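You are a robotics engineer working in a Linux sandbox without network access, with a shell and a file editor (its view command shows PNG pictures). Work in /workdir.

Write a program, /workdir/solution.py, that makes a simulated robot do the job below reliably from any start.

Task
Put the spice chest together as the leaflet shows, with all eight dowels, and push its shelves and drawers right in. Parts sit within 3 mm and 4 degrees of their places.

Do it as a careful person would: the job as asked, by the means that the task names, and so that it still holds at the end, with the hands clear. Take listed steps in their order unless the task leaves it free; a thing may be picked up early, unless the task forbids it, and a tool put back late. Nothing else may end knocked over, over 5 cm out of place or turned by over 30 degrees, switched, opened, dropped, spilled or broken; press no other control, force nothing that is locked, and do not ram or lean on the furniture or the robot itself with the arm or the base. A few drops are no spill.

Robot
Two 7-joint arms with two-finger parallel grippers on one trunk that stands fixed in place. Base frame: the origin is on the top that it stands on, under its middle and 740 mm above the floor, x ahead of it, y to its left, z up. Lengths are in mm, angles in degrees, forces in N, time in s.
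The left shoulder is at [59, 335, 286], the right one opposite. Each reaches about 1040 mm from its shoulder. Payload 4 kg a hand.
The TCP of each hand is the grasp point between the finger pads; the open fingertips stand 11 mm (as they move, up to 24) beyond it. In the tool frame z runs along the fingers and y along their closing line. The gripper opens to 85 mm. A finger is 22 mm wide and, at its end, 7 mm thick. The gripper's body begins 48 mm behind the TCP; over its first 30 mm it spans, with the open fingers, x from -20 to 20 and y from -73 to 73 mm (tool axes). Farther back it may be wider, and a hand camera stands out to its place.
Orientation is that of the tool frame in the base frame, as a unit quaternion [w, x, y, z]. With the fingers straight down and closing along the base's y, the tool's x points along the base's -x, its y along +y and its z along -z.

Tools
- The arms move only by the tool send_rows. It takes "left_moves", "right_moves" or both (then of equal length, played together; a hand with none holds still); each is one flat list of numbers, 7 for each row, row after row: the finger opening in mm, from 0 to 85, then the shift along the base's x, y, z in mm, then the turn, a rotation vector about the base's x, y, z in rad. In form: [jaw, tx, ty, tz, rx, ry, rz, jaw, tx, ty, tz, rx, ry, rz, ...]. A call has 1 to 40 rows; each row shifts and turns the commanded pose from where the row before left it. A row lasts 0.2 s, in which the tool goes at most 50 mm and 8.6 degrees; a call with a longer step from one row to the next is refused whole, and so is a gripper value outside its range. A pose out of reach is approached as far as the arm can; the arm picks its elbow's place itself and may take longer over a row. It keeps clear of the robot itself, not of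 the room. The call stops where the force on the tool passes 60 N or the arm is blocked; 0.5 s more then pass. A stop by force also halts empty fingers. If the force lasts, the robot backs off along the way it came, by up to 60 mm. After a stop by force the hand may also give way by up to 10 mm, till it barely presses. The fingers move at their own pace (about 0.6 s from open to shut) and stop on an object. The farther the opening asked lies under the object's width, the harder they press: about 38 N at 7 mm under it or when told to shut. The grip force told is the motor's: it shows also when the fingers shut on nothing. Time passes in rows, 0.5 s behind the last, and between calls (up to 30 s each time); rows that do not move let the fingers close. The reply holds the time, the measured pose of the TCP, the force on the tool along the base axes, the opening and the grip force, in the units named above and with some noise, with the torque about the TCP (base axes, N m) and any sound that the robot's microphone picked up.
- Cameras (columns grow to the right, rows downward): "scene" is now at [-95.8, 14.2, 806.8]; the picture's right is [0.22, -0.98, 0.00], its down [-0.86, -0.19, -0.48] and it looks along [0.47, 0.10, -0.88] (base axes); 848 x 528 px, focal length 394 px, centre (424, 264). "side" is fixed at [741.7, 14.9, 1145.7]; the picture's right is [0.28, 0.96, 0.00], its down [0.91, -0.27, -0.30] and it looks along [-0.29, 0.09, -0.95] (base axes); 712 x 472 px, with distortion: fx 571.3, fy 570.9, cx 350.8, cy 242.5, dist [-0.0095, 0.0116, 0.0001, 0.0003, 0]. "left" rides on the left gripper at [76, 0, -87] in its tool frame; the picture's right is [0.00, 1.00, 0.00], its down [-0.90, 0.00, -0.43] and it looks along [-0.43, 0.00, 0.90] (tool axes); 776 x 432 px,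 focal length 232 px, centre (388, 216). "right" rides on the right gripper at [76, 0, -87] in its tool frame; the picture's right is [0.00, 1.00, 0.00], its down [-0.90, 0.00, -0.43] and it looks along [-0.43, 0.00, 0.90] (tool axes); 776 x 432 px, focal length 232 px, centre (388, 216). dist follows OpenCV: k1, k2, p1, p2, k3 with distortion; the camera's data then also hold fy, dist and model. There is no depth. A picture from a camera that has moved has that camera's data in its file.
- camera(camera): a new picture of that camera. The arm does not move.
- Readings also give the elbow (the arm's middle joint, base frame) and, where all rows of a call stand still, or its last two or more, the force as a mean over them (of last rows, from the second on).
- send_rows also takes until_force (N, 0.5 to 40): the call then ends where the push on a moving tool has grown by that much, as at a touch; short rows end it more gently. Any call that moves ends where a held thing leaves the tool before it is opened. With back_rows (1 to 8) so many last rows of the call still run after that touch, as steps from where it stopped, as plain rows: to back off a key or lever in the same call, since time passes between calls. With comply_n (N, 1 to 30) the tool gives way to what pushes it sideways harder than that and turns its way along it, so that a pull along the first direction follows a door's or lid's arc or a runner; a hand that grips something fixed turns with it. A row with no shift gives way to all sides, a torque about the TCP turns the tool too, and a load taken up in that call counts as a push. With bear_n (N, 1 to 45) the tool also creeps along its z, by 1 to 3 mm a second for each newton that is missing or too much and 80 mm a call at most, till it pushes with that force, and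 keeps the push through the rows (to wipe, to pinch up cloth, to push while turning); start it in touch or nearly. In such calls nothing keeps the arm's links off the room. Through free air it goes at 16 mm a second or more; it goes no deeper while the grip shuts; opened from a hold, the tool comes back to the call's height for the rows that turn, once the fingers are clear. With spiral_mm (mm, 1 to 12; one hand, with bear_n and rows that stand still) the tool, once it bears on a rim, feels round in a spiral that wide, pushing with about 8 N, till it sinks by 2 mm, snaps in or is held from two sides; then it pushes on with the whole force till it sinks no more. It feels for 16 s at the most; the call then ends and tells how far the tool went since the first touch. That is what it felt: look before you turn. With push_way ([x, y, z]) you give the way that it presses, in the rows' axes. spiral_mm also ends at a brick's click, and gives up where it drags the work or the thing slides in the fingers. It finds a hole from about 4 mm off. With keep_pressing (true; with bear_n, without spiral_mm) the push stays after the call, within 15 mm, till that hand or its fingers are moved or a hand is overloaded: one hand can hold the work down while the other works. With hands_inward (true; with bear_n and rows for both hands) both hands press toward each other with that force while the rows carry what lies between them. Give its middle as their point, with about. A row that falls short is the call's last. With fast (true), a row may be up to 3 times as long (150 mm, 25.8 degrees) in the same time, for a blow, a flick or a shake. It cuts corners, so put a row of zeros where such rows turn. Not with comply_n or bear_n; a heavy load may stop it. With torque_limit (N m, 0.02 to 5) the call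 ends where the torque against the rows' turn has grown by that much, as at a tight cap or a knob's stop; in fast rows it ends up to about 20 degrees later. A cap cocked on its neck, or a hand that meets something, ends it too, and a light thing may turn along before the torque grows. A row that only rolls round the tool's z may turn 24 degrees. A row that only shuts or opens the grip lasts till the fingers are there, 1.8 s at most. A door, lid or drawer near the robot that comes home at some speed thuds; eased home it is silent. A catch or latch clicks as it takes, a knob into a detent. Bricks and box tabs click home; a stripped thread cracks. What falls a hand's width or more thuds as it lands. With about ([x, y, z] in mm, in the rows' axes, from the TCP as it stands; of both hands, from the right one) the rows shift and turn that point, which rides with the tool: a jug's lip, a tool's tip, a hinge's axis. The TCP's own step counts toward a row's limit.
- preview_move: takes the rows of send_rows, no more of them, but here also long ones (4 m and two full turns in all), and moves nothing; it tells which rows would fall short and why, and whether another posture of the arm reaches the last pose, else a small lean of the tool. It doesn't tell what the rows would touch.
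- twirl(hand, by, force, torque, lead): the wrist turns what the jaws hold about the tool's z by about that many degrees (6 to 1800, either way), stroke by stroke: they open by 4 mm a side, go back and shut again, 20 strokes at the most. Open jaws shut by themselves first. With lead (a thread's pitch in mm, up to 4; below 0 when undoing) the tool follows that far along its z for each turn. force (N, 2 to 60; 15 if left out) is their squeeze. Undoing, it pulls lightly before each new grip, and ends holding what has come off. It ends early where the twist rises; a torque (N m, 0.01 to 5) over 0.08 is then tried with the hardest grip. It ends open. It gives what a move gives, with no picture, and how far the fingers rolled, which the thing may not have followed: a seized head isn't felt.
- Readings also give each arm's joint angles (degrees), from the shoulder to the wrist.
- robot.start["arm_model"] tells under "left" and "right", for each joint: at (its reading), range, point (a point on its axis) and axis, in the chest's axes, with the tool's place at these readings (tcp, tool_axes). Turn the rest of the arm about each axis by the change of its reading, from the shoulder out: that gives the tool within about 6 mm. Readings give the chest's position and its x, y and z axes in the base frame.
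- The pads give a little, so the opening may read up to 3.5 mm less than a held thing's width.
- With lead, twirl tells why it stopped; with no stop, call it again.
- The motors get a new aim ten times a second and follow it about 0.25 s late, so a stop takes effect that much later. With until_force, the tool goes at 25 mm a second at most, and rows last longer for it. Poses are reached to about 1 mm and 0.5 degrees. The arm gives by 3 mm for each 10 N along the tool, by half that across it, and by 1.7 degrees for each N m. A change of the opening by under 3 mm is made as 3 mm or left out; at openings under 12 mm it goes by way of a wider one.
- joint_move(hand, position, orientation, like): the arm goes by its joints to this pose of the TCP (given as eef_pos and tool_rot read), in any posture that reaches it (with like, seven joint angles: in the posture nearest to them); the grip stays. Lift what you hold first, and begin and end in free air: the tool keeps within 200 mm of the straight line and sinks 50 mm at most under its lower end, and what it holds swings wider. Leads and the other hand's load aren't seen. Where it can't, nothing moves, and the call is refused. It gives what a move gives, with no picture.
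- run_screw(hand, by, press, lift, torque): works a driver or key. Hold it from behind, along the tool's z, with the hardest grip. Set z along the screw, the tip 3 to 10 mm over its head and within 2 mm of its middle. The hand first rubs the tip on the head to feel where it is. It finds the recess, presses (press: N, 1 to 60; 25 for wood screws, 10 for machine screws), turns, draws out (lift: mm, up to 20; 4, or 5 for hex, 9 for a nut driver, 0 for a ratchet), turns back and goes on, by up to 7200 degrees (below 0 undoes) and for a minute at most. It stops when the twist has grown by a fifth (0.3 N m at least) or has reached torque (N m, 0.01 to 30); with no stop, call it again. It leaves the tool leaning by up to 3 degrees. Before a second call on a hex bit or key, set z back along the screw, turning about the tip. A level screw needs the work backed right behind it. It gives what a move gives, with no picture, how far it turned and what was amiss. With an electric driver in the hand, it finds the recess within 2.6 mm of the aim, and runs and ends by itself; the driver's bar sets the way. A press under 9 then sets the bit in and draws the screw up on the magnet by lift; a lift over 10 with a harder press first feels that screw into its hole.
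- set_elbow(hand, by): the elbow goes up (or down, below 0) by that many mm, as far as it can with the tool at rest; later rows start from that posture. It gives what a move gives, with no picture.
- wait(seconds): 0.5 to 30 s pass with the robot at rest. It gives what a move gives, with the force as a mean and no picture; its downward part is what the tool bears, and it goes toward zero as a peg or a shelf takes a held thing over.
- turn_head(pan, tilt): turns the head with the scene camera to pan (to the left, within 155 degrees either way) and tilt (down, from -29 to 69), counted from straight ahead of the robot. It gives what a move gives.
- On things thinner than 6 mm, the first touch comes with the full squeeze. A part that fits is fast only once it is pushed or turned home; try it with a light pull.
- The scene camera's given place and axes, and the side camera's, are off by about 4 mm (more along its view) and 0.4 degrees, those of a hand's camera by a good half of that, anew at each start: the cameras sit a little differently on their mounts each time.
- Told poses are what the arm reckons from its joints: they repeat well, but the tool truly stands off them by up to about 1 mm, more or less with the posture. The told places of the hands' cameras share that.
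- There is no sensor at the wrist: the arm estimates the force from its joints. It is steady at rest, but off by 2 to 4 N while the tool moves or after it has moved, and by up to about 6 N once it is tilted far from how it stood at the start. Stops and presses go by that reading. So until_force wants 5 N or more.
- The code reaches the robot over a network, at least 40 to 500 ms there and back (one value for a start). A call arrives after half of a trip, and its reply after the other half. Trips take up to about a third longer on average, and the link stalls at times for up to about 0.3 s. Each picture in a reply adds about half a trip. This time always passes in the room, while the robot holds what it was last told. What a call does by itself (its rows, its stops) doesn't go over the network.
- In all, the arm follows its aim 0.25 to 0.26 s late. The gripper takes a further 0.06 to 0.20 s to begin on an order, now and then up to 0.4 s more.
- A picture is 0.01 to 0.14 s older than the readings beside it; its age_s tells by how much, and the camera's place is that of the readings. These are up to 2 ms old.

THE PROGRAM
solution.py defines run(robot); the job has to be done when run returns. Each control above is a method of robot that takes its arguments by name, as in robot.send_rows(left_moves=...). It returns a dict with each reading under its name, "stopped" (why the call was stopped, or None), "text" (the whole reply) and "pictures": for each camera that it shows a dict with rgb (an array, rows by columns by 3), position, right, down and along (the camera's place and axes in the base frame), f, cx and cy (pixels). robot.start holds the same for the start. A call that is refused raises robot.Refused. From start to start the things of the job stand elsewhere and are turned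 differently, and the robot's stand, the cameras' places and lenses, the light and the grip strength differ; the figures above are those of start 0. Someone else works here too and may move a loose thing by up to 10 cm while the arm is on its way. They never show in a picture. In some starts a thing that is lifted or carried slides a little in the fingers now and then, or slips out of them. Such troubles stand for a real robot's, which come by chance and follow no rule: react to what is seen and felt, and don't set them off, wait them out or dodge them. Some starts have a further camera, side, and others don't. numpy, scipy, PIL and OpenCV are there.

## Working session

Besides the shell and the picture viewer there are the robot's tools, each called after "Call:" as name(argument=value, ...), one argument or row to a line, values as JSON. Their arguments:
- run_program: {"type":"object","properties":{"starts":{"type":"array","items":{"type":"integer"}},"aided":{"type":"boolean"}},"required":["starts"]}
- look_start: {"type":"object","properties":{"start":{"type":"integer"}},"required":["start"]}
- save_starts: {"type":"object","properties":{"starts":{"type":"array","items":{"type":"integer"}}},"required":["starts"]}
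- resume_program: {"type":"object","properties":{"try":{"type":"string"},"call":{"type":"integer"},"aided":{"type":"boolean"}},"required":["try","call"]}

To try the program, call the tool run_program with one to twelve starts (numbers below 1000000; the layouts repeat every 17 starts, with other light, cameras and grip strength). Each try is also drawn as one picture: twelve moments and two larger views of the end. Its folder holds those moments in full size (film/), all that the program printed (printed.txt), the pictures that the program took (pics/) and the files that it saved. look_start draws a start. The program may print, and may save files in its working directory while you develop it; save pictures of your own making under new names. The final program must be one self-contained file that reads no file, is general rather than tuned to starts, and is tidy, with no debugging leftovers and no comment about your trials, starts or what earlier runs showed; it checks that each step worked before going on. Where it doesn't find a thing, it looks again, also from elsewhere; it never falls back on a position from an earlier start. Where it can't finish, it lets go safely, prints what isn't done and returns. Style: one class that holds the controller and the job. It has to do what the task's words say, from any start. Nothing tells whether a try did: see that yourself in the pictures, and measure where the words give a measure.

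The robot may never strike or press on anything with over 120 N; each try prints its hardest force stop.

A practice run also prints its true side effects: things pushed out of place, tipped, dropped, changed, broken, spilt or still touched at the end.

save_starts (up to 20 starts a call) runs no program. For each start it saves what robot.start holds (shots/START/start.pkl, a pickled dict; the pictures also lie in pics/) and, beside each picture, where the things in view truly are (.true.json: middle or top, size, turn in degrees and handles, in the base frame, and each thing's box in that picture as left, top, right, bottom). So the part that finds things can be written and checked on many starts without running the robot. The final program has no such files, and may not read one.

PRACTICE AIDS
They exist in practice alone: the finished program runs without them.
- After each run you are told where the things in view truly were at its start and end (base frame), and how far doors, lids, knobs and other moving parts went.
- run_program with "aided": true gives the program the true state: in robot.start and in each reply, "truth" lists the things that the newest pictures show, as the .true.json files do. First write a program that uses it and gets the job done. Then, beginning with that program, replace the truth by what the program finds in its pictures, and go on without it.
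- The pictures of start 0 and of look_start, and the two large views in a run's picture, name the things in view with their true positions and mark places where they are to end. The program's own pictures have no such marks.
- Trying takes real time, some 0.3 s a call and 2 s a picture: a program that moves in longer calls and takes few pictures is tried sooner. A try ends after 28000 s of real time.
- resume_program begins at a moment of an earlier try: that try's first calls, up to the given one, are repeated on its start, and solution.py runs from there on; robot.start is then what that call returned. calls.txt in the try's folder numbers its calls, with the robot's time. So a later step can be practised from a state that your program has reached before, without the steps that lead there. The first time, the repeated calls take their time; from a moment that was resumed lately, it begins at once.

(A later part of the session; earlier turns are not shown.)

```bash
cd /workdir; ls runs | tail -12; cat /tmp/monte1.txt | tail -70
```

```text
027_start61
027_start63
027_start64
027_start65
027_start66
027_start67
028_start57
028_start62
028_start63
028_start64
028_start66
028_start67
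17 ok 37s w5: S15 | SHOVE drawer red
18 ok 40s w5: SHOVE drawer red | S18 | shelf 0R14
19 ok 44s w5: SHOVE drawer yellow | S17 | shelf 0R15
20 ok 54s w5: SHOVE drawer green | S16 | fr15.2
21 ok 129s w5: S16 | SHOVE drawer green
22 ok 124s w5: S20 | shelf 0R18 | SHOVE drawer yellow
23 ok 46s w5: S14 | SHOVE drawer red
24 ok 42s w5: S24 | shelf 0R19 | SHOVE drawer green
25 ok 50s w5: S16 | SHOVE drawer red | fr11.0
26 ok 51s w5: SHOVE drawer yellow | S16
27 ok 45s w5: SHOVE drawer green | S17 | shelf 0R16
28 FAIL dowel 2 of the side left 313s w5: S30 | S30 | S30 | S17 | S22 | S30 | S30 | S30 | S30 | S17 | clear drawer yellow 30.023326940357897 17.02862920317626 | S17 | SHOVE drawer yellow | !! neither hand can take the dowel 6 to its place | !! neither hand can take the dowel 6 to its place | !! neither hand can take the dowel 6 to its place
29 ok 230s w5: SHOVE drawer red | S24 | S24 | S24 | S16 | S16 | clear drawer green 24.368100610834038 16.31919463395469 | S17 | fr7.0
30 ok 50s w5: S14 | SHOVE drawer yellow | fr9.3
31 ok 42s w5: S17 | shelf 0R15 | SHOVE drawer green
32 ok 46s w5: S13 | SHOVE drawer green | redL15
33 ok 52s w5: SHOVE drawer red | S16 | fr9.2 | fg8.5
34 ok 37s w5: S16 | SHOVE drawer green
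35 ok 49s w5: SHOVE drawer green | S20 | fr8.3
36 ok 41s w5: S18 | shelf 0R18 | SHOVE drawer yellow
37 ok 39s w5: S18 | SHOVE drawer yellow | shelf 0R14 | fr12.1
38 ok 44s w5: S15 | SHOVE drawer yellow | fg7.7
39 ok 60s w5: SHOVE drawer red | S21 | shelf 0L15 | tight4 | fr10.7
40 ok 46s w5: S14 | SHOVE drawer yellow | fg8.1
41 ok 37s w5: SHOVE drawer green | S19 | shelf 0R14
42 ok 43s w5: S17 | SHOVE drawer green | fr11.5
43 ok 42s w5: S16 | SHOVE drawer green
44 FAIL the shelf 0 40s w3: S23 | !! the left arm finds no free way | !! the left arm finds no free way | !! the left arm finds no free way
45 ok 172s w5: S36 | S36 | S36 | S20 | S20 | S36 | S39 | S20 | clear drawer green 36.44514120055963 19.53372261970523 | greenR16 | S22 | SHOVE drawer red | fy8.4 | fg14.6
46 ok 44s w5: S17 | SHOVE drawer yellow
47 ok 51s w5: S18 | SHOVE drawer red | fr9.5 | fg6.7
48 ok 46s w5: SHOVE drawer yellow | S18 | shelf 0R14 | fr8.8
49 ok 50s w5: S14 | SHOVE drawer red | fr8.6
50 ok 47s w5: S14 | SHOVE drawer yellow | fy10.3
51 ok 38s w5: SHOVE drawer yellow | S15
52 ok 42s w5: S19 | shelf 0R20 | SHOVE drawer yellow
53 ok 46s w5: S17 | SHOVE drawer red
54 ok 46s w5: S15 | SHOVE drawer red
55 ok 38s w5: SHOVE drawer green | S15
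56 ok 47s w5: S19 | shelf 0R14 | SHOVE drawer red
57 ok 44s w5: S14 | SHOVE drawer green | fr9.6
58 ok 44s w5: S24 | shelf 0R19 | SHOVE drawer yellow | fr6.0
59 ok 42s w5: S17 | SHOVE drawer yellow | fr11.2
60 ok 50s w5: S14 | SHOVE drawer green | redL19 | yellowL20 | fg11.6
61 FAIL dowel 1 of the side left 38s w5: SHOVE drawer yellow | S23 | shelf 0L15 | !! neither hand can take the dowel 7 to its place | !! neither hand can take the dowel 7 to its place | !! neither hand can take the dowel 7 to its place
62 ok 189s w5: S27 | S27 | S19 | S20 | S27 | S27 | S27 | S27 | S19 | clear drawer yellow 27.303873846131715 18.717247242757132 | yellowR16 | S19 | SHOVE drawer green | fy13.7
63 ok 118s w5: S27 | S19 | S16 | S16 | clear drawer green 27.468392211995877 16.0395252066827 | S17 | shelf 0R15 | SHOVE drawer red | tight7
64 ok 37s w5: SHOVE drawer green | S14 | topL19 | fr9.1
65 ok 41s w5: S17 | shelf 0R14 | SHOVE drawer yellow | fr8.3
66 ok 42s w5: SHOVE drawer green | S14 | fr11.2
67 ok 38s w5: S16 | SHOVE drawer green | shelf 0R14
```

```bash
cd /workdir; wc -l runs/028_start62/log.txt; grep -n -E 'corners|slid|push|seen|felt|MISHAP|STOP|LOST|GAVE|MOVED|REFUSED|shelf' runs/028_start62/log.txt | cut -c1-220 | head -80
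```

```text
360 runs/028_start62/log.txt
8:21@38    seek ['shelfrack'] [1.64 1.06 1.02 0.92]
82:211@322 REFUSED [ -1.6  14.9  -0.8 119.1   7.5  65.1  15.4] [ -1.06   6.17   2.88  69.36 -20.76 102.2  -98.53]
154:314@454    corners [11.22 11.67] lag 0.8 [  0.3   -0.79 -11.44  -0.15   0.22   0.2 ] [-0.1 -1.5  0.6]
155:315@461    slid [-0.03  0.54  1.44 -0.07 -0.05  0.22] [-2.2 -1.   2.6]
163:321@463 take shelf 0 right cost 34.2 8
164:324@475    sight shelf 0 right 0.93 223 [ 0.05 -0.23  0.63 -0.06]
165:324@475    refine shelf 0 0.99 92 [-0.2   0.68  0.04 -0.07 -0.03  0.11]
166:326@478    sight shelf 0 right 0.96 258 [-0.05  0.17  0.6  -0.05]
167:326@478    refine shelf 0 0.98 92 [-0.3  -0.27  0.01 -0.05  0.01 -0.06]
169:334@496 MARK shelf 0 brought
170:335@496    HELD off shelf 0 [-0.   0.4  0.7] yaw 0 tilt 180
175:340@498    HELD off shelf 0 [-0.1  0.3  1.1] yaw 0 tilt 180
182:348@514    HELD off shelf 0 [-0.2  0.2  1.6] yaw 0 tilt 180
187:350@514    corners [11.53 10.03] lag 1.9 [ 1.17 10.72 -0.35 -0.02  0.2  -0.64] [-0.2  0.   1.4]
188:351@517    slid [-1.59 -1.68  0.28 -0.1   0.23 -0.18] [-0.7 -1.6  1.9]
189:353@519 push shelf 0 right cost 1.6 [ 0.    0.93 -0.37] [1. 0. 0.]
192:359@528    refine shelf 0 1.00 111 [ 0.4  -0.5   0.53  1.28  0.08 -0.05]
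193:361@533    pushed [-0.25 -0.28 -0.44  0.01 -0.07 -0.12] [-1.7  0.8  2. ]
196:364@534    refine shelf 0 0.98 52 [ 0.    0.06  0.06 -0.    0.09 -0.05]
197:364@534    out seen -0.1 felt -3.0
198:364@534    truth [('plinth', [494, -251, 13], -8, 0, [0.0, 26.0]), (' shelf', [493, -255, 74], 172, 180, [70.0, 78.0]), (' shelf', [358, -533, 62], 102, 90, [8.0, 116.0])]
199:364@534 MARK the shelf 0
200:365@534 take shelf 1 right cost 6.0 8
201:368@541    sight shelf 1 right 0.71 133 [0.04 0.18 0.19 0.17]
202:368@541    refine shelf 1 1.00 46 [-0.72  0.3   0.01 -0.01  0.02 -0.07]
203:370@544    sight shelf 1 right 0.68 127 [-0.28  0.04  0.28 -0.02]
204:370@544    refine shelf 1 0.93 56 [ 0.38  0.89  0.02 -0.02 -0.04 -0.11]
205:376@552 REFUSED [-44.4  16.6  -1.4  75.2 -10.2 102.9 143.3] [-52.13  69.61   2.41  96.84 -63.46  98.25  79.02]
207:379@561 MARK shelf 1 brought
208:380@561    HELD off shelf 1 [-0.4  0.2 -1.1] yaw 0 tilt 0
213:384@563    HELD off shelf 1 [-0.8  0.3  3.7] yaw 0 tilt 1
218:393@579    HELD off shelf 1 [-0.3  1.   3.1] yaw 0 tilt 1
223:395@579    corners [12.13 13.02] lag 2.3 [-0.11 12.67  0.74  0.15 -0.5   0.38] [ 0.4 -0.5  2.8]
224:396@582    slid [-1.09 -1.58  0.69  0.32  0.01 -0.06] [-0.1  0.4  2.7]
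225:398@584 push shelf 1 right cost 0.8 [ 0.    0.93 -0.37] [1. 0. 0.]
230:404@592    refine shelf 1 0.86 122 [-1.07 -2.66  0.05 -0.12  0.81 -0.32]
231:406@597    pushed [ 0.48  0.03  0.32 -0.15  0.   -0.04] [-0.5  0.9  1.9]
235:409@598    refine shelf 1 0.44 69 [-0.03 13.23  0.05 -0.24  0.02 -0.04]
236:409@598    out seen -0.0 felt -2.1
237:409@598    truth [('plinth', [495, -249, 13], -7, 0, [0.0, 26.0]), (' shelf', [494, -254, 74], 173, 180, [70.0, 78.0]), (' shelf', [485, -312, 103], -4, 20, [75.0, 132.0])]
238:409@598 MARK the shelf 1
343:629@839 MISHAP the chest is not where it was
345:631@839 MISHAP the right arm finds no free way
347:633@839 MISHAP the right arm finds no free way
349:635@839 MISHAP the right arm finds no free way
351:637@839 MISHAP the right arm finds no free way
353:639@839 MISHAP the right arm finds no free way
355:641@839 MISHAP the right arm finds no free way
357:643@839 MISHAP the right arm finds no free way
359:643@839 GAVE UP the first drawer the right arm finds no free way
360:644@857 STOP send_rows stopped in row 2 (right hand): the force on the tool changed by as much as was asked; the commanded pose now lies on the row's line, as far along as the tool got []
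```

```bash
cd /workdir; sed -n 160,245p runs/028_start62/log.txt | cut -c1-250; ls runs/028_start62
```

```text
320@463    offset [ 0.61 -0.87  0.5  -0.29 -0.14  0.2 ]
320@463    truth [('plinth', [494, -251, 13], -8, 0, [0.0, 26.0]), ('t back', [502, -199, 100], 172, 0, [26.0, 173.0])]
320@463 MARK the back
321@463 take shelf 0 right cost 34.2 8
324@475    sight shelf 0 right 0.93 223 [ 0.05 -0.23  0.63 -0.06]
324@475    refine shelf 0 0.99 92 [-0.2   0.68  0.04 -0.07 -0.03  0.11]
326@478    sight shelf 0 right 0.96 258 [-0.05  0.17  0.6  -0.05]
326@478    refine shelf 0 0.98 92 [-0.3  -0.27  0.01 -0.05  0.01 -0.06]
333@492 watch left 11.7 [100.  25.   0. 330.] 0.906358232929628
334@496 MARK shelf 0 brought
335@496    HELD off shelf 0 [-0.   0.4  0.7] yaw 0 tilt 180
336@496    sight plinth right 0.84 236 [-0.13 -0.68  0.28 -0.22]
337@496    register scene 0.91 462 [-0.17 -0.34 -0.39  0.02  0.03  0.06]
337@496    register watcher 0.93 323 [ 0.   -0.86 -0.46  0.06  0.03  0.24]
337@496    grip q 0.89 219 [-0.81 -0.11 -0.58  0.32  0.27 -0.18]
340@498    HELD off shelf 0 [-0.1  0.3  1.1] yaw 0 tilt 180
341@498    sight plinth right 0.66 334 [-0.19 -0.47  0.34  0.18]
341@498    sight plinth scene 0.91 455 [ 0.36  0.51 -0.08  0.15]
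341@498    sight plinth right 0.67 334 [-0.   -0.01  0.32  0.  ]
342@498    register scene 0.92 456 [ 0.08 -0.01 -0.27  0.    0.03  0.03]
342@498    register watcher 0.94 325 [ 0.31 -0.35  0.01  0.03 -0.   -0.05]
342@498    grip q 0.91 218 [-0.01 -0.2  -0.6  -0.1  -0.06  0.23]
348@514    HELD off shelf 0 [-0.2  0.2  1.6] yaw 0 tilt 180
349@514    sight plinth right 0.72 248 [ 0.01 -0.36  0.58  0.13]
350@514    register scene 0.92 453 [ 0.3  -0.52 -0.46 -0.01  0.01 -0.02]
350@514    register watcher 0.93 294 [-0.2  -0.44  0.16  0.   -0.   -0.07]
350@514    grip q 0.90 185 [ 0.35 -0.12 -0.05  0.19  0.36  0.08]
350@514    corners [11.53 10.03] lag 1.9 [ 1.17 10.72 -0.35 -0.02  0.2  -0.64] [-0.2  0.   1.4]
351@517    slid [-1.59 -1.68  0.28 -0.1   0.23 -0.18] [-0.7 -1.6  1.9]
353@519 push shelf 0 right cost 1.6 [ 0.    0.93 -0.37] [1. 0. 0.]
359@528    sight plinth right 0.77 238 [-0.27  1.68  0.13  0.43]
359@528    register scene 0.90 577 [-0.55  0.59 -0.9  -0.04 -0.04 -0.1 ]
359@528    refine shelf 0 1.00 111 [ 0.4  -0.5   0.53  1.28  0.08 -0.05]
361@533    pushed [-0.25 -0.28 -0.44  0.01 -0.07 -0.12] [-1.7  0.8  2. ]
364@534    sight plinth right 0.77 249 [-0.17 -1.25  0.69 -0.16]
364@534    register scene 0.89 522 [ 0.89 -0.54  0.27 -0.    0.04 -0.03]
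364@534    refine shelf 0 0.98 52 [ 0.    0.06  0.06 -0.    0.09 -0.05]
364@534    out seen -0.1 felt -3.0
364@534    truth [('plinth', [494, -251, 13], -8, 0, [0.0, 26.0]), (' shelf', [493, -255, 74], 172, 180, [70.0, 78.0]), (' shelf', [358, -533, 62], 102, 90, [8.0, 116.0])]
364@534 MARK the shelf 0
365@534 take shelf 1 right cost 6.0 8
368@541    sight shelf 1 right 0.71 133 [0.04 0.18 0.19 0.17]
368@541    refine shelf 1 1.00 46 [-0.72  0.3   0.01 -0.01  0.02 -0.07]
370@544    sight shelf 1 right 0.68 127 [-0.28  0.04  0.28 -0.02]
370@544    refine shelf 1 0.93 56 [ 0.38  0.89  0.02 -0.02 -0.04 -0.11]
376@552 REFUSED [-44.4  16.6  -1.4  75.2 -10.2 102.9 143.3] [-52.13  69.61   2.41  96.84 -63.46  98.25  79.02]
378@557 watch left 11.6 [100.  25.   0. 330.] 0.9071099312293445
379@561 MARK shelf 1 brought
380@561    HELD off shelf 1 [-0.4  0.2 -1.1] yaw 0 tilt 0
381@561    sight plinth right 0.78 236 [-0.52 -1.35  0.44  0.44]
382@561    register scene 0.88 482 [ 1.69 -0.1  -0.42 -0.03  0.   -0.08]
382@561    register watcher 0.94 292 [ 1.26 -2.76 -0.35  0.06  0.03 -0.25]
382@561    grip q 0.94 188 [ 1.53 -0.1  -3.91  0.72 -0.44  0.09]
384@563    HELD off shelf 1 [-0.8  0.3  3.7] yaw 0 tilt 1
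385@563    sight plinth right 0.74 229 [ 0.02  1.27  0.3  -0.5 ]
386@563    register scene 0.93 478 [-0.75  0.12  0.2  -0.02 -0.04  0.  ]
386@563    register watcher 0.95 293 [-0.2   1.05  0.35 -0.03  0.    0.06]
386@563    grip q 0.93 184 [-0.99 -0.17  0.45  0.2   0.56 -0.02]
393@579    HELD off shelf 1 [-0.3  1.   3.1] yaw 0 tilt 1
394@579    sight plinth right 0.70 256 [0.56 0.32 0.52 0.71]
395@579    register scene 0.87 476 [ 0.6  -1.69 -1.4  -0.01  0.01 -0.03]
395@579    register watcher 0.79 262 [-2.34 -0.89  4.71 -0.05 -0.03 -0.02]
395@579    grip q 0.81 155 [ 1.25 -0.21  3.5   0.16 -0.86 -0.34]
395@579    corners [12.13 13.02] lag 2.3 [-0.11 12.67  0.74  0.15 -0.5   0.38] [ 0.4 -0.5  2.8]
396@582    slid [-1.09 -1.58  0.69  0.32  0.01 -0.06] [-0.1  0.4  2.7]
398@584 push shelf 1 right cost 0.8 [ 0.    0.93 -0.37] [1. 0. 0.]
404@592    sight plinth right 0.67 289 [ 0.72  0.94  0.6  -0.31]
404@592    sight plinth scene 0.75 577 [-0.74 -1.16  0.29 -0.22]
404@592    sight plinth right 0.68 289 [0.02 0.03 0.58 0.06]
404@592    register scene 0.74 577 [-0.39 -0.21  0.91 -0.03 -0.04  0.01]
404@592    refine shelf 1 0.86 122 [-1.07 -2.66  0.05 -0.12  0.81 -0.32]
406@597    pushed [ 0.48  0.03  0.32 -0.15  0.   -0.04] [-0.5  0.9  1.9]
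409@598    sight plinth right 0.46 297 [-0.18  1.12  0.72  0.35]
409@598    sight plinth scene 0.81 525 [ 0.1   0.08  0.03 -0.04]
409@598    sight plinth right 0.46 297 [-0.18  1.12  0.72  0.35]
409@598    refine shelf 1 0.44 69 [-0.03 13.23  0.05 -0.24  0.02 -0.04]
409@598    out seen -0.0 felt -2.1
409@598    truth [('plinth', [495, -249, 13], -7, 0, [0.0, 26.0]), (' shelf', [494, -254, 74], 173, 180, [70.0, 78.0]), (' shelf', [485, -312, 103], -4, 20, [75.0, 132.0])]
409@598 MARK the shelf 1
410@598    seek ['block'] [0.97 0.72 0.68 0.59]
410@598    review block 0.58 101 merit 0.72
410@598    seek ['stand'] [1.09 1.05 1.18 0.97]
410@598    review stand 0.53 206 merit 1.18
410@598 take dowel 6 right cost 9.1 8
413@605    sight dowel 6 right 0.99 198 [ 1.75 -1.25 -0.12  1.04]
413@605    refine dowel 6 1.00 20 [ 0.16 -0.19 -0.08  0.06 -0.06 -0.  ]
calls.txt
dump.pkl
film
film.png
log.txt
pics
printed.txt
solution.py
```

```bash
cd /workdir; cat src/60_job.py
```

```text
    # ------------------------------------------------------------------ fitting parts

    def lead_in(self, name, offset):
        """A sliding part's pose in the chest when its leading edge is at that offset from its opening."""
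        sliding = SLIDING[self.kind(name)]
        lift = shift(z=1.2 * (self.kind(name) == 'drawer'))
        return lift @ PLACES[name] @ sliding['lead'] @ shift(z=-sliding['way']) @ offset @ inverse(sliding['lead'])

    def path(self, name, chest=None):
        """The poses that a part passes on its last way in."""
        kind = self.kind(name)
        if kind in SLIDING:
            poses = [self.lead_in(name, shift(z=depth)) for depth in (-16, 10, SLIDING[kind]['held'])]
        elif kind == 'top':
            poses = [shift(0, y, z) @ PLACES[name] for y, z in ((-115, 40), (0, 25), (0, 0))]
        else:
            poses = [shift(z=z) @ PLACES[name] for z in (45, 24, 0)]
        return [(self.where['plinth'] if chest is None else chest) @ pose for pose in poses]

    def offset(self, name):
        """How far a part is from its place, along and about the chest's axes."""
        return change(shift(), inverse(self.where['plinth'] @ PLACES[name]) @ self.where[name])

    def align(self, hand, place):
        """Looks at the held part and the chest, and brings the part to a pose in the chest; returns the trim."""
        self.check_grip(hand, self.track(hand))
        return self.settle(hand, self.where['plinth'] @ place @ self.held[hand][1])

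    def slide_in(self, hand):
        """Feeds the held part into its opening, corner by corner, and slides it on."""
        name = self.held[hand][0]
        sliding = SLIDING[self.kind(name)]
        half, wall = sliding['half'], sliding['wall']
        lead = self.where[name] @ sliding['lead']
        first = np.sign(lead[:3, 0] @ (carry(self.tool(hand), CAMERA) - lead[:3, 3])) or 1

        def place(x, depth, lean, y=0.0, twist=0.0):
            return self.lead_in(name, shift(first * x, y, depth) @ turn('z', twist) @ turn('y', -first * lean)
                                @ shift(-first * half))

        for attempt in range(4):
            self.align(hand, place(wall - 2.5, -6, 4))
            trim = self.align(hand, place(wall - 2.5, -3, 4))
            waves = (0.9 + 0.5 * attempt) * np.sin(np.arange(25) * np.pi / 3)
            poses = [place(wall - 2.5, depth, 4, y) for depth, y in zip(np.linspace(-1.5, 4, 25), waves)]
            poses += [place(wall - 1, 4.5, 3.5), place(wall + 0.5, 4.5, 3)]
            poses += [place(wall + 0.5, 4.5, lean, 0, np.degrees(y / (2 * half)))
                      for lean, y in zip(np.linspace(2.6, 0, 25), waves)]
            poses += [place(half, depth, 0) for depth in (6, 8, 10, 12)]
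            trim = trim @ self.where['plinth']
            self.go(hand, *[trim @ pose @ self.held[hand][1] for pose in poses])
            self.check_grip(hand, self.track(hand))
            mouth = self.where['plinth'] @ place(half, 0, 0) @ sliding['lead']
            depths = carry(inverse(mouth) @ self.where[name] @ sliding['lead'], [(-half, 0, 0), (half, 0, 0)])[:, 2]
            lag = (self.aim[hand] - self.tool(hand))[:3, 3] @ mouth[:3, 2]
            self.say('   corners', depths, 'lag %.1f' % lag, change(mouth, self.where[name] @ sliding['lead']), self.force(hand))
            entered = self.aim[hand]
            if depths.min() > 7 and lag < 3 and self.go(
                    hand, shift(*mouth[:3, 2] * (sliding['held'] - depths.mean())) @ entered, step=12, until_force=15):
                self.say('   slid', change(self.aim[hand], self.tool(hand)), self.force(hand))
                return
            self.glide(hand, shift(*-20 * mouth[:3, 2]) @ entered, step=10)
        raise Unfinished(f'the {name} does not go into its opening')

    def pushes(self, name):
        """Poses of the shut fingers against a part's front, in its frame."""
        poses = []
        for pitch, yaw, roll in lattice((22, 35, 48), (0, 30, -30, 55, -55), (0, 90, -90)):
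            pose = turn('z', yaw) @ turn('x', -90 - pitch) @ turn('z', roll - 90)
            ends = carry(pose, lattice((-11, 11), (-7, 7), (tip(0),)))
            touch = ends[ends[:, 1] > ends[:, 1].max() - 0.5].mean(0)
            spot = (0, -54, 4) if self.kind(name) == 'shelf' else (28 if yaw >= 0 else -28, -54, 24)
            poses.append(shift(*(spot - touch)) @ pose)
        return poses

    def choose_push(self, name, out):
        """The cost, hand, pose on the part and first posture that best push it in from so far out."""
        pushes, options = self.pushes(name), []
        home = self.where['plinth'] @ PLACES[name]
        for hand in HANDS:
            cost, postures = self.rate(hand, [[home @ shift(y=-y) @ push for y in (out + 25, out / 2, 0)]
                                              for push in pushes], 0, [name])
            cost += [4 * (1 - push[1, 2]) for push in pushes]
            options.append((cost.min(), hand, pushes[cost.argmin()], postures[cost.argmin()]))
        return min(options, key=lambda option: option[0])

    def push_home(self, name):
        """Pushes a shelf or a drawer right in with the shut fingers."""
        home = self.where['plinth'] @ PLACES[name]
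        cost, hand, push, posture = self.choose_push(name, -(inverse(home) @ self.where[name])[1, 3])
        self.say('push', name, hand, 'cost %.1f' % cost, push[:3, 2], push[:3, 0])
        if not np.isfinite(cost):
            raise Unfinished(f'neither hand can push the {name} in')
        self.travel(hand, posture)
        self.grip(hand, 0)
        out = self.protrusion(name, self.track(hand))
        for beyond in (2, 3, 4.5, 6):
            home = self.where['plinth'] @ PLACES[name]
            self.go(hand, home @ shift(y=-out - 6) @ push, step=20)
            self.go(hand, *[home @ shift(y=y) @ push for y in (-8, -3, beyond)], step=8, pause=1)
            self.say('   pushed', change(self.aim[hand], self.tool(hand)), self.force(hand))
            reached, self.where[name] = self.tool(hand), home
            self.glide(hand, home @ shift(y=-45) @ push)
            seen = self.protrusion(name, self.track(hand))
            felt = (push - inverse(self.where['plinth'] @ PLACES[name]) @ reached)[1, 3]
            self.say('   out seen %.1f felt %.1f' % (seen, felt))
            if felt < 1.5 and seen < SLIDING[self.kind(name)]['doubt']:
                return
            out = max(seen, felt)
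        raise Unfinished(f'the {name} does not go right in')

    def protrusion(self, name, views):
        """How far the pictures show a shelf or a drawer standing out of the chest."""
        self.refine(name, views, (1, 4, 0.5, 1, 0.5, 1), lattice((0,), range(-20, 21, 2), *[(0,)] * 4))
        return -self.offset(name)[1]

    def set_down(self, hand, pins):
        """Presses the held side or top down onto dowels that stand out so far."""
        name = self.held[hand][0]
        self.align(hand, shift(z=pins + 12) @ PLACES[name])
        for x, y in ((0, 0), (0, 1.5), (0, -1.5), (1.5, 0), (-1.5, 0)):
            hover = shift(x, y, pins + 4) @ PLACES[name]
            trim = self.align(hand, hover)
            start = self.where['plinth'] @ hover @ self.held[hand][1]
            self.press(hand, start, SINK, 3, pins + 8, 19, trim)
            self.check_grip(hand, self.track(hand))
            self.say('   seat', self.offset(name))
            if self.offset(name)[2] < pins - 6 and np.abs(self.offset(name)[3:]).max() < 3:
                return
            self.glide(hand, shift(z=3) @ start)
        raise Unfinished(f'the {name} does not go onto its dowels')

    def press_down(self, name, place, spot):
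        """Presses on a spot of a part with the shut fingers until it is at its place in the chest."""
        def touch(yaw):
            return shift(*carry(self.where['plinth'] @ place, spot)) @ turn('z', yaw) @ DOWN @ shift(z=-tip(0))

        out = (self.where[name] - self.where['plinth'] @ place)[2, 3]
        hand = min(HANDS, key=lambda hand: np.linalg.norm((self.tool(hand) - touch(0))[:3, 3]))
        yaw = heading(self.tool(hand)) + 180
        if self.apart(self.tool(hand), shift(z=out + 25) @ touch(yaw)) > 15:
            yaws, options = np.arange(0, 360, 30), []
            for hand in HANDS:
                cost, postures = self.rate(hand, [[shift(z=z) @ touch(yaw) for z in (out + 25, 0)] for yaw in yaws], 0, [name])
                options.append((cost.min(), hand, yaws[cost.argmin()], postures[cost.argmin()]))
            cost, hand, yaw, posture = min(options, key=lambda option: option[0])
            if not np.isfinite(cost):
                raise Unfinished(f'neither hand can press on the {name}')
            self.travel(hand, posture)
            self.track(hand)
        self.grip(hand, 0)
        for limit in (38, 46, 52):
            start = shift(z=out + 5) @ touch(yaw)
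            out += 5 - self.press(hand, start, SINK, 3, out + 11, limit, self.settle(hand, start, 1, 2))
            self.say('   stands out', out)
            if out < 1.2:
                break
        self.where[name] = self.where['plinth'] @ shift(z=max(out, 0)) @ place
        self.glide(hand, shift(z=out + 25) @ touch(yaw))
        if out < -4:
            self.group[name] = name
            self.astray.add(name)
            raise Unfinished(f'the {name} is missing from its place')
        if out > 2:
            raise Unfinished(f'the {name} does not go right down')

    def plug(self, hand, host, hole):
        """Starts the held dowel in a hole of a part of the chest, and lets go of it."""
        name = self.held[hand][0]
        for aside in (0, 2, -2):
            views = self.track(hand)
            if host != 'plinth':
                self.refine(host, views[:1], (0.3, 0.5, 0.3, 0.2, 0.5, 0.3))
            mouth = self.where[host] @ shift(*hole)
            spot = mouth[:3, 3] - 3 * SINK + aside * np.cross(SINK, self.tool(hand)[:3, 1])
            start = shift(*spot) @ turn('z', heading(self.where[name])) @ self.held[hand][1]
            trim = self.settle(hand, start)
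            depth = self.press(hand, start, SINK, 4, 10, 16, trim) - 3
            if depth < 2.5:
                depth = self.press(hand, start, SINK, depth + 4, 10, 21, trim) - 3
            self.say('   depth', depth)
            if depth >= 2.5:
                self.where[name] = mouth @ shift(z=-depth)
                return self.release(hand, 'plinth', 32)
            self.glide(hand, shift(z=3) @ start)
        raise Unfinished(f'the {name} does not go into its hole')
```

```bash
cd /workdir; cat src/70_run.py
```

```text
    # ------------------------------------------------------------------ the job

    def either_end(self, name, path, grips):
        """Tells whether a hand can take a lying dowel along a path, with one end or the other first."""
        for _ in range(2):
            if np.isfinite(self.choose(name, path, grips)[0]):
                return True
            self.where[name] = self.where[name] @ shift(z=35) @ turn('y', 180)
        return False

    def take_dowel(self, path):
        """Takes a dowel, one that has fallen over as soon as a hand can get at it; returns the hand."""
        spare = [name for name in self.group if self.kind(name) == 'dowel' and self.group[name] != 'plinth']
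        grips = HANDLING['dowel']['lying']
        for name in (name for name in spare if self.group[name] == name):
            if self.holder(name) or self.either_end(name, path, grips) or self.fetch(name, path, grips):
                return self.take(name, path, grips)
        standing, outside = [name for name in spare if self.group[name] != name], self.chart([self.table])
        if not standing:
            raise Unfinished('no dowel is left that a hand can get at')
        return self.take(max(standing, key=lambda name: outside(self.where[name][:3, 3])), path)

    def peg(self, host, hole):
        """Sets a dowel into a hole and presses it home."""
        mouth = self.where[host] @ shift(*hole)
        name = next((name for name in self.riders('plinth') if self.kind(name) == 'dowel'
                     and np.linalg.norm((self.where[name] - mouth)[:3, 3]) < 30), None)
        if not name:
            path = [mouth @ shift(z=z) for z in (35, 3, -10)]
            hand = self.take_dowel(path)
            name = self.held[hand][0]
            self.bring(hand, path)
            self.plug(hand, host, hole)
        home = self.where[host] @ shift(*hole) @ shift(z=-DEPTHS[self.kind(host)])
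        self.press_down(name, inverse(self.where['plinth']) @ home, (0, 0, 35))

    def prepare(self, name):
        """Where a part would be hard to take to its place, moves it to a better spot, or another out of the way."""
        def hardship():
            return self.choose(name, self.path(name))[0]

        def fetched():
            return name in GROUPS and self.fetch(name, self.path(name), HANDLING[self.kind(name)]['grips'])

        cost = hardship()
        if cost > (20 if name in GROUPS else 30) and not fetched():
            self.clear_away(hardship, cost, name)

    def mount_part(self, name):
        """Takes a side, the back, a shelf, the top or a drawer to its place."""
        kind = self.kind(name)
        if self.group[name] != 'plinth':
            if not self.holder(name):
                self.prepare(name)
            hand = self.take(name, self.path(name))
            self.bring(hand, self.path(name))
            if kind in ('side', 'back', 'shelf'):
                self.watch(hand, self.path(name)[-1])
            self.mark(name + ' brought')
            if kind in SLIDING:
                self.slide_in(hand)
            else:
                self.set_down(hand, 35 - DEPTHS['plinth' if kind == 'side' else 'side'])
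                for dowel in self.riders('plinth'):
                    if self.kind(dowel) == 'dowel' and (kind == 'top' or np.linalg.norm(
                            (self.where[dowel] - self.where[name])[:2, 3]) < 50):
                        del self.where[dowel], self.group[dowel]
            self.release(hand, 'plinth')
            if kind == 'back':
                self.refine(name, self.track(hand), (0.5, 0.5, 4, 0, 0.5, 0), lattice((0,), (0,), range(0, 41, 2), *[(0,)] * 3))
        if kind in ('shelf', 'drawer'):
            self.push_home(name)
        else:
            self.say('   offset', self.offset(name))
            if self.offset(name)[2] > 1.5 or kind == 'top':
                self.press_down(name, PLACES[name], {'side': (0, -5, 148), 'back': (0, 0, 147), 'top': (0, 22, 54)}[kind])
        self.where[name] = self.where['plinth'] @ PLACES[name]
        self.fitted.add(name)
        self.show(kind, 'plinth')

    def mount_drawer(self):
        """Puts in the drawer that is easiest to get at."""
        rest = [name for name in DRAWERS if name not in self.fitted]
        begun = [name for name in rest if self.holder(name) or self.group[name] == 'plinth']
        self.mount_part(min(begun or rest, key=lambda name: self.choose(name, self.path(name))[0]))

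    def steps(self):
        """The job in the leaflet's order: for each step what it is called, its method and its arguments."""
        def dowels(host):
            return [(f'dowel {k} of the {host}', self.peg, host, hole)
                    for k, hole in enumerate(HOLES[self.kind(host)], 1)]

        def parts(*names):
            return [(f'the {name}', self.mount_part, name) for name in names]

        return [('finding the parts', self.survey),
                *[(f'checking the {hand} camera', self.calibrate, hand) for hand in HANDS],
                *dowels('plinth'), ('making room before the plinth', self.position),
                *parts('side left', 'side right', 'back', 'shelf 0', 'shelf 1'),
                *dowels('side left'), *dowels('side right'), *parts('top'),
                *[(f'the {count} drawer', self.mount_drawer) for count in ('first', 'second', 'third')]]

    def persist(self, step, *arguments, tries=8):
        """Does a step; after a mishap it finds out how things stand and tries again."""
        for left in range(tries - 1, -1, -1):
            try:
                self.review()
                for name in sorted(self.astray, key=lambda name: (name not in GROUPS, name)):
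                    self.find_again(name)
                    self.astray.remove(name)
                return step(*arguments)
            except (Unfinished, self.robot.Refused) as mishap:
                self.say('MISHAP', mishap)
                self.mark(f'mishap {self.n}')
                self.aim = {hand: self.tool(hand) for hand in HANDS}
                if not left:
                    raise Unfinished(str(mishap)) from mishap

    def withdraw(self):
        """Puts down what is still held and takes both hands clear."""
        for hand in filter(self.held.get, HANDS):
            try:
                self.put_back(hand)
            except (Unfinished, self.robot.Refused):
                if self.held[hand]:
                    self.go(hand, shift(z=-self.tool(hand)[2, 3]) @ self.aim[hand], step=10, until_force=8)
                    self.held[hand] = None
                    self.grip(hand, 50)
        for hand in HANDS:
            try:
                self.travel(hand, self.rest(hand))
            except (Unfinished, self.robot.Refused):
                self.go(hand, self.tool(hand) @ shift(z=-60), step=15, until_force=10)

    def run(self):
        steps = self.steps()
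        try:
            while steps:
                self.persist(*steps[0][1:])
                steps.pop(0)
            print('The spice chest is put together.')
        except Unfinished as mishap:
            print(f'Stopped: {mishap}. Not done: {", ".join(step[0] for step in steps)}.')
        self.withdraw()


def run(robot):
    SpiceChest(robot).run()
```

```bash
cd /workdir; cat src/40_find.py
```

```text
    # ------------------------------------------------------------------ finding things

    def cluster(self, names):
        """These things' poses in a level frame under their middle, and that frame."""
        frame = shift(*np.mean([pose[:2, 3] for pose, _ in self.solids(names)], 0))
        return {name: inverse(frame) @ self.where[name] for name in names}, frame

    def grounded(self, name):
        """The same for a thing and all that moves with it, with the lowest of them put flat on the table."""
        members, frame = self.cluster(self.riders(name))
        lowest = min(corners[:, 2].min() for corners in self.corners(members))
        return {each: shift(z=-lowest) @ place for each, place in members.items()}, frame

    def sight(self, name, views, still=0.0):
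        """Finds a standing thing, and all that moves with it, near where it was; tells how well it is borne out.

        What is known of its place is kept if it seems to have moved by less than still.
        """
        members, frame = self.grounded(name)
        pose, quality, count = self.match(members, frame, views, (5, 5, 1, 0, 0, 3), SHOVES)
        self.say('   sight', name, views[0]['source'], '%.2f %d' % (quality, count), change(frame, pose)[[0, 1, 2, 5]])
        if count < (40 if quality < 0.9 else 25):
            return 0.0
        if quality >= LIKELY and self.apart(frame, pose) >= still:
            self.put(name, pose @ members[name])
        return quality

    @staticmethod
    def apart(first, second):
        """By about how much the corners of a part differ between two poses."""
        return np.linalg.norm(change(first, second) * (1, 1, 1, 1.5, 1.5, 1.5))

    def refine(self, name, views, leeway, steps=np.zeros((1, 6))):
        """Fits one part by itself, in its own axes, as it may sit a little differently among the others."""
        pose, quality, count = self.match({name: shift()}, self.where[name], views, leeway, steps, 0.85)
        self.say('   refine', name, '%.2f %d' % (quality, count), change(shift(), inverse(self.where[name]) @ pose))
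        if quality >= LIKELY:
            self.where[name] = pose
        return quality

    def track(self, hand):
        """Finds the chest in new pictures from a hand and from afar, and makes them agree; returns them."""
        own, head = self.snap(hand), self.snap('scene')
        if self.sight('plinth', [own]) < SURE:
            seen = self.sight('plinth', [head], 1.5)
            if self.sight('plinth', [own]) < LIKELY:
                if seen < LIKELY:
                    self.astray.add('plinth')
                    raise Unfinished('the chest is not where it was')
                return [own, head]
        others = [head, dict(self.snap(self.watcher), source='watcher')] if self.watcher else [head]
        for view in others:
            self.register(view, self.riders('plinth'), (2, 2, 2, 0.1, 0.1, 0.1))
        return [own, *others]

    def register(self, view, names, leeway):
        """Corrects a camera's seat so that its picture shows these things where they are known to be."""
        before = self.mount[view['source']]
        members = {name: self.where[name] for name in names}
        _, quality, count = self.fit(members, shift(), [view], np.zeros(6), (5, 3, 2, 2), leeway)
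        self.say('   register', view['source'], '%.2f %d' % (quality, count), self.mount[view['source']] - before)
        if quality < LIKELY or count < 60:
            self.mount[view['source']] = before

    def watch(self, hand, end):
        """Has the other hand look at the face of a held panel, which this one sees edge-on, until it is at end."""
        mate, name = HANDS[hand == 'left'], self.held[hand][0]
        middle = carry(self.where[name], np.reshape(BOXES[self.kind(name)][0], (3, 2)).mean(1))
        stations = lattice(range(0, 360, 20), (25, 40, 55), (0, 90, 180, 270), (330, 400, 480))
        poses = np.array([shift(*middle) @ turn('z', bearing) @ turn('y', tilt) @ self.above((0, 0, 0), roll, away, 0)
                          for bearing, tilt, roll, away in stations])
        arm, eyes = self.body(hand), self.spread(poses, CAMERA[None])
        lines = middle + (eyes - middle) * np.linspace(0.15, 1, 12)[:, None]
        free = np.minimum(self.gap(np.concatenate([lines, np.ones_like(lines[..., :1])], 2), [name]),
                          (np.linalg.norm(lines[:, :, None] - arm[:, :3], axis=3) - arm[:, 3]).min((1, 2)))
        facing = np.abs(unit(eyes[:, 0] - middle) @ self.tool(hand)[:3, 1])
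        keep = np.flatnonzero((free > 20) & (facing > 0.45))
        if len(keep):
            swept = np.r_[arm, arm + (*(end - self.where[name])[:3, 3], 0)] + (0, 0, 0, 30)
            cost, postures = self.rate(mate, poses[keep, None], self.jaw[mate], other=swept)
            cost += 15 * (1 - facing[keep]) + stations[keep, 3] / 40 + np.maximum(50 - free[keep], 0) / 6
            self.say('watch', mate, '%.1f' % cost.min(), stations[keep[cost.argmin()]], facing[keep[cost.argmin()]])
            if cost.min() < 40:
                self.move(mate, postures[cost.argmin()])
                self.watcher, self.mount['watcher'] = mate, self.mount[mate]

    def look_over(self):
        """Pictures of the whole table from both hands."""
        views = []
        for hand, stations in (('left', ((-45, 280, 0), (-50, 520, 10), (-20, 520, 10), (10, 520, 10))),
                               ('right', ((-15, 320, 0), (-10, 520, 10), (25, 520, 10), (60, 520, 10), (55, 280, 0)))):
            for station in () if self.held[hand] else stations:
                self.travel(hand, self.perch(hand, *station))
                views.append(self.snap(hand))
        return views

    def hover(self, point):
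        """Pictures of a place from above, two from a free hand and one from the head."""
        views = [self.snap('scene')]
        for yaws in (range(0, 180, 30), range(180, 360, 30)):
            options = []
            for hand in (hand for hand in HANDS if not self.held[hand]):
                stations = lattice(yaws, (260, 330, 400), (25, -80))
                cost, postures = self.rate(hand, [[self.above((*point[:2], 0), *each)] for each in stations], 85)
                cost += stations[:, 1] / 25 - stations[:, 2] / 40
                options.append((cost.min(), hand, postures[cost.argmin()]))
            cost, hand, posture = min(options, key=lambda option: option[0])
            if np.isfinite(cost):
                self.travel(hand, posture)
                self.grip(hand, 85)
                views.insert(0, self.snap(hand))
        return views

    def candidates(self, members, views, *area):
        """Poses that explain the pictures for things that stand together, each with its merit."""
        fits = [(score, *self.fit(members, pose, views)) for pose, score in self.search(members, views, *area)]
        self.say('   seek', list(members)[:1], np.round([fit[0] + fit[2] for fit in fits], 2))
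        return [(score + quality, pose) for score, pose, quality, count in fits if count >= 12]

    def seek(self, members, views, *area):
        """The best of these where nothing else stands."""
        others = self.chart([np.concatenate(self.corners([name])) for name in self.where if name not in members])
        return max((each for each in self.candidates(members, views, *area) if others(each[1][:3, 3]) > 0),
                   key=lambda each: each[0], default=(0.0, None))

    def survey(self):
        """Looks over the table and finds everything."""
        for hand in HANDS:
            self.glide(hand, shift(z=max(380 - self.tool(hand)[2, 3], 0)) @ self.aim[hand], jaw=85)
        self.where, self.group = dict(FIXED), {}
        views = self.look_over()
        for group, members in GROUPS.items():
            merit, pose = self.seek(members, views)
            if merit < 0.9:
                merit, pose = self.seek(members, [*views, self.snap('scene')])
            if merit < 0.9:
                raise Unfinished(f'the {group} was not found')
            for name, place in members.items():
                self.where[name], self.group[name] = pose @ place, group
        self.table = np.concatenate(self.footprints(self.group))
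        middle = np.mean([self.where[group][:3, 3] for group in GROUPS], 0)
        x, y, z = (middle - self.robot.start['pictures']['scene']['position']).tolist()
        self.call('turn_head', pan=math.degrees(math.atan2(y, x)), tilt=math.degrees(math.atan2(-z, math.hypot(x, y))))
        self.register(self.snap('scene'), self.group, (4, 4, 6, 0.4, 0.4, 0.4))

    def review(self):
        """Notes what a picture from the head shows to have been moved on the table."""
        groups = [group for group in GROUPS
                  if self.group.get(group) == group and not self.holder(group) and group not in self.astray]
        views = [self.snap('scene')] if groups else []
        for group in groups:
            members, frame = self.grounded(group)
            _, quality, count = self.fit(members, frame, views, (5, 5, 0, 0, 0, 3), (3, 2))
            if count >= 60 and quality < (0.55 if group == 'stand' else 0.75) and all(self.pattern(members)):
                merit, pose = self.seek(members, views, frame[:2, 3], (125, 125))
                self.say('   review', group, '%.2f %d' % (quality, count), 'merit %.2f' % merit)
                if (merit >= 1 and self.apart(frame, pose) > 15
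                        and self.fit(members, pose, views, spans=(2,))[1] > max(quality + 0.15, 0.8)):
                    self.say('   MOVED', group, change(frame, pose))
                    self.astray.add(group)

    def fallen(self, name, views, *area):
        """Looks for a dowel that lies on the table or on something low; returns the merit and its pose."""
        found = [(0.0, None)]
        for level in LEVELS:
            lying = shift(z=level) @ LYING
            found += [(merit, pose @ lying) for merit, pose in self.candidates({name: lying}, views, *area)
                      if abs(self.gap(np.array([[*carry(pose @ lying, (0, 0, 17.5)), 4]]), [name])) < 2]
        return max(found, key=lambda each: each[0])

    def back_in(self, name, views):
        """Tells whether a part has fallen back into the rack or the block that it came from, and notes it."""
        holder, seat = self.origin[name]
        self.sight(holder, views)
        self.where[name] = self.where[holder] @ seat
        if self.kind(name) == 'dowel':
            found = (self.refine(name, views, (3, 3, 1, 2, 2, 2)) >= SURE
                     and self.tone(views[0], carry(self.where[name], [(0, 0, 35)]))[0] > -0.1)
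        else:
            found = self.refine(name, views, (3, 3, 1, 2, 2, 2), SHOVES[SHOVES[:, 5] == 0]) >= SURE
        if found:
            self.group[name] = holder
        return found

    def find_again(self, name):
        """Finds a thing that has been moved or has slipped out of the fingers."""
        last = self.where[name][:3, 3]
        if name not in GROUPS:
            self.where[name] = self.where[self.origin[name][0]] @ self.origin[name][1]
        elif self.group[name] == name:
            self.put(name, shift(*last[:2]) @ turn('z', heading(self.where[name])))
        for area in ((last[:2], (170, 170)), ()):
            views = self.hover(last) if area else [*self.look_over(), self.snap('scene')]
            if self.sight(name, views) >= SURE if name in GROUPS else self.back_in(name, views):
                return
            if name in GROUPS:
                members = self.grounded(name)[0]
                merit, pose = self.seek(members, views, *area)
                if merit >= 1:
                    return self.put(name, pose @ members[name])
            elif self.kind(name) == 'dowel':
                merit, pose = self.fallen(name, views, *area)
                if merit >= 1.2:
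                    return self.put(name, pose)
        raise Unfinished(f'the {name} cannot be found where a hand could take it')

    @staticmethod
    def above(point, yaw, height, lead=25):
        """The tool's pose, fingers down, that has the camera so high over a point and lead mm past it."""
        return shift(*point) @ turn('z', yaw) @ DOWN @ shift(lead - CAMERA[0], 0, -CAMERA[2] - height)

    def calibrate(self, hand):
        """Finds how the hand's camera sits, from pictures of one thing taken with the wrist turned about."""
        plans = []
        for name in ('plinth', 'top', 'block', *DRAWERS):
            point = carry(self.where[name], (0, 0, 25))
            x, y, _ = point - self.arms[hand]['shoulder']
            stations = []
            for roll, height, aside in ((90, 290, 0), (90, 180, 0), (180, 200, 70), (180, 200, -70), (270, 180, 0), (270, 290, 0)):
                poses = [self.above(point, np.degrees(np.arctan2(y, x)) + roll, height + rise, 10) @ shift(y=aside)
                         for rise in (0, 40, 80, 120)]
                cost, postures = self.rate(hand, [[pose] for pose in poses], 85)
                if np.isfinite(cost).any():
                    stations.append(postures[np.argmin(cost + 3 * np.arange(4))])
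            plans.append((name, stations))
            if len(stations) == 6:
                break
        name, stations = max(plans, key=lambda plan: len(plan[1]))
        views = []
        for posture in stations:
            self.travel(hand, posture)
            views.append(self.snap(hand))
        members, frame = self.grounded(name)
        seen = [self.match(members, frame, [view], (9, 9, 0, 0, 0, 5), SHOVES, LIKELY)[0] for view in views]
        frame = changed(frame, np.mean([change(frame, pose) for pose in seen], 0))
        pose, quality, _ = self.fit(members, frame, views, (9, 9, 0, 0, 0, 5), (9, 5, 3, 2, 2),
                                    mount=(1.5, 1.5, 2.5, 0.2, 0.2, 0.2))
        self.say('cal', hand, name, len(views), '%.2f' % quality, self.mount[hand])
        if quality < (0.85 if name == 'plinth' else SURE):
            self.mount[hand] = np.zeros(6)
            self.astray.add(name)
            raise Unfinished(f'the {hand} camera does not show the {name} as it should')
        self.put(name, pose @ members[name])
```

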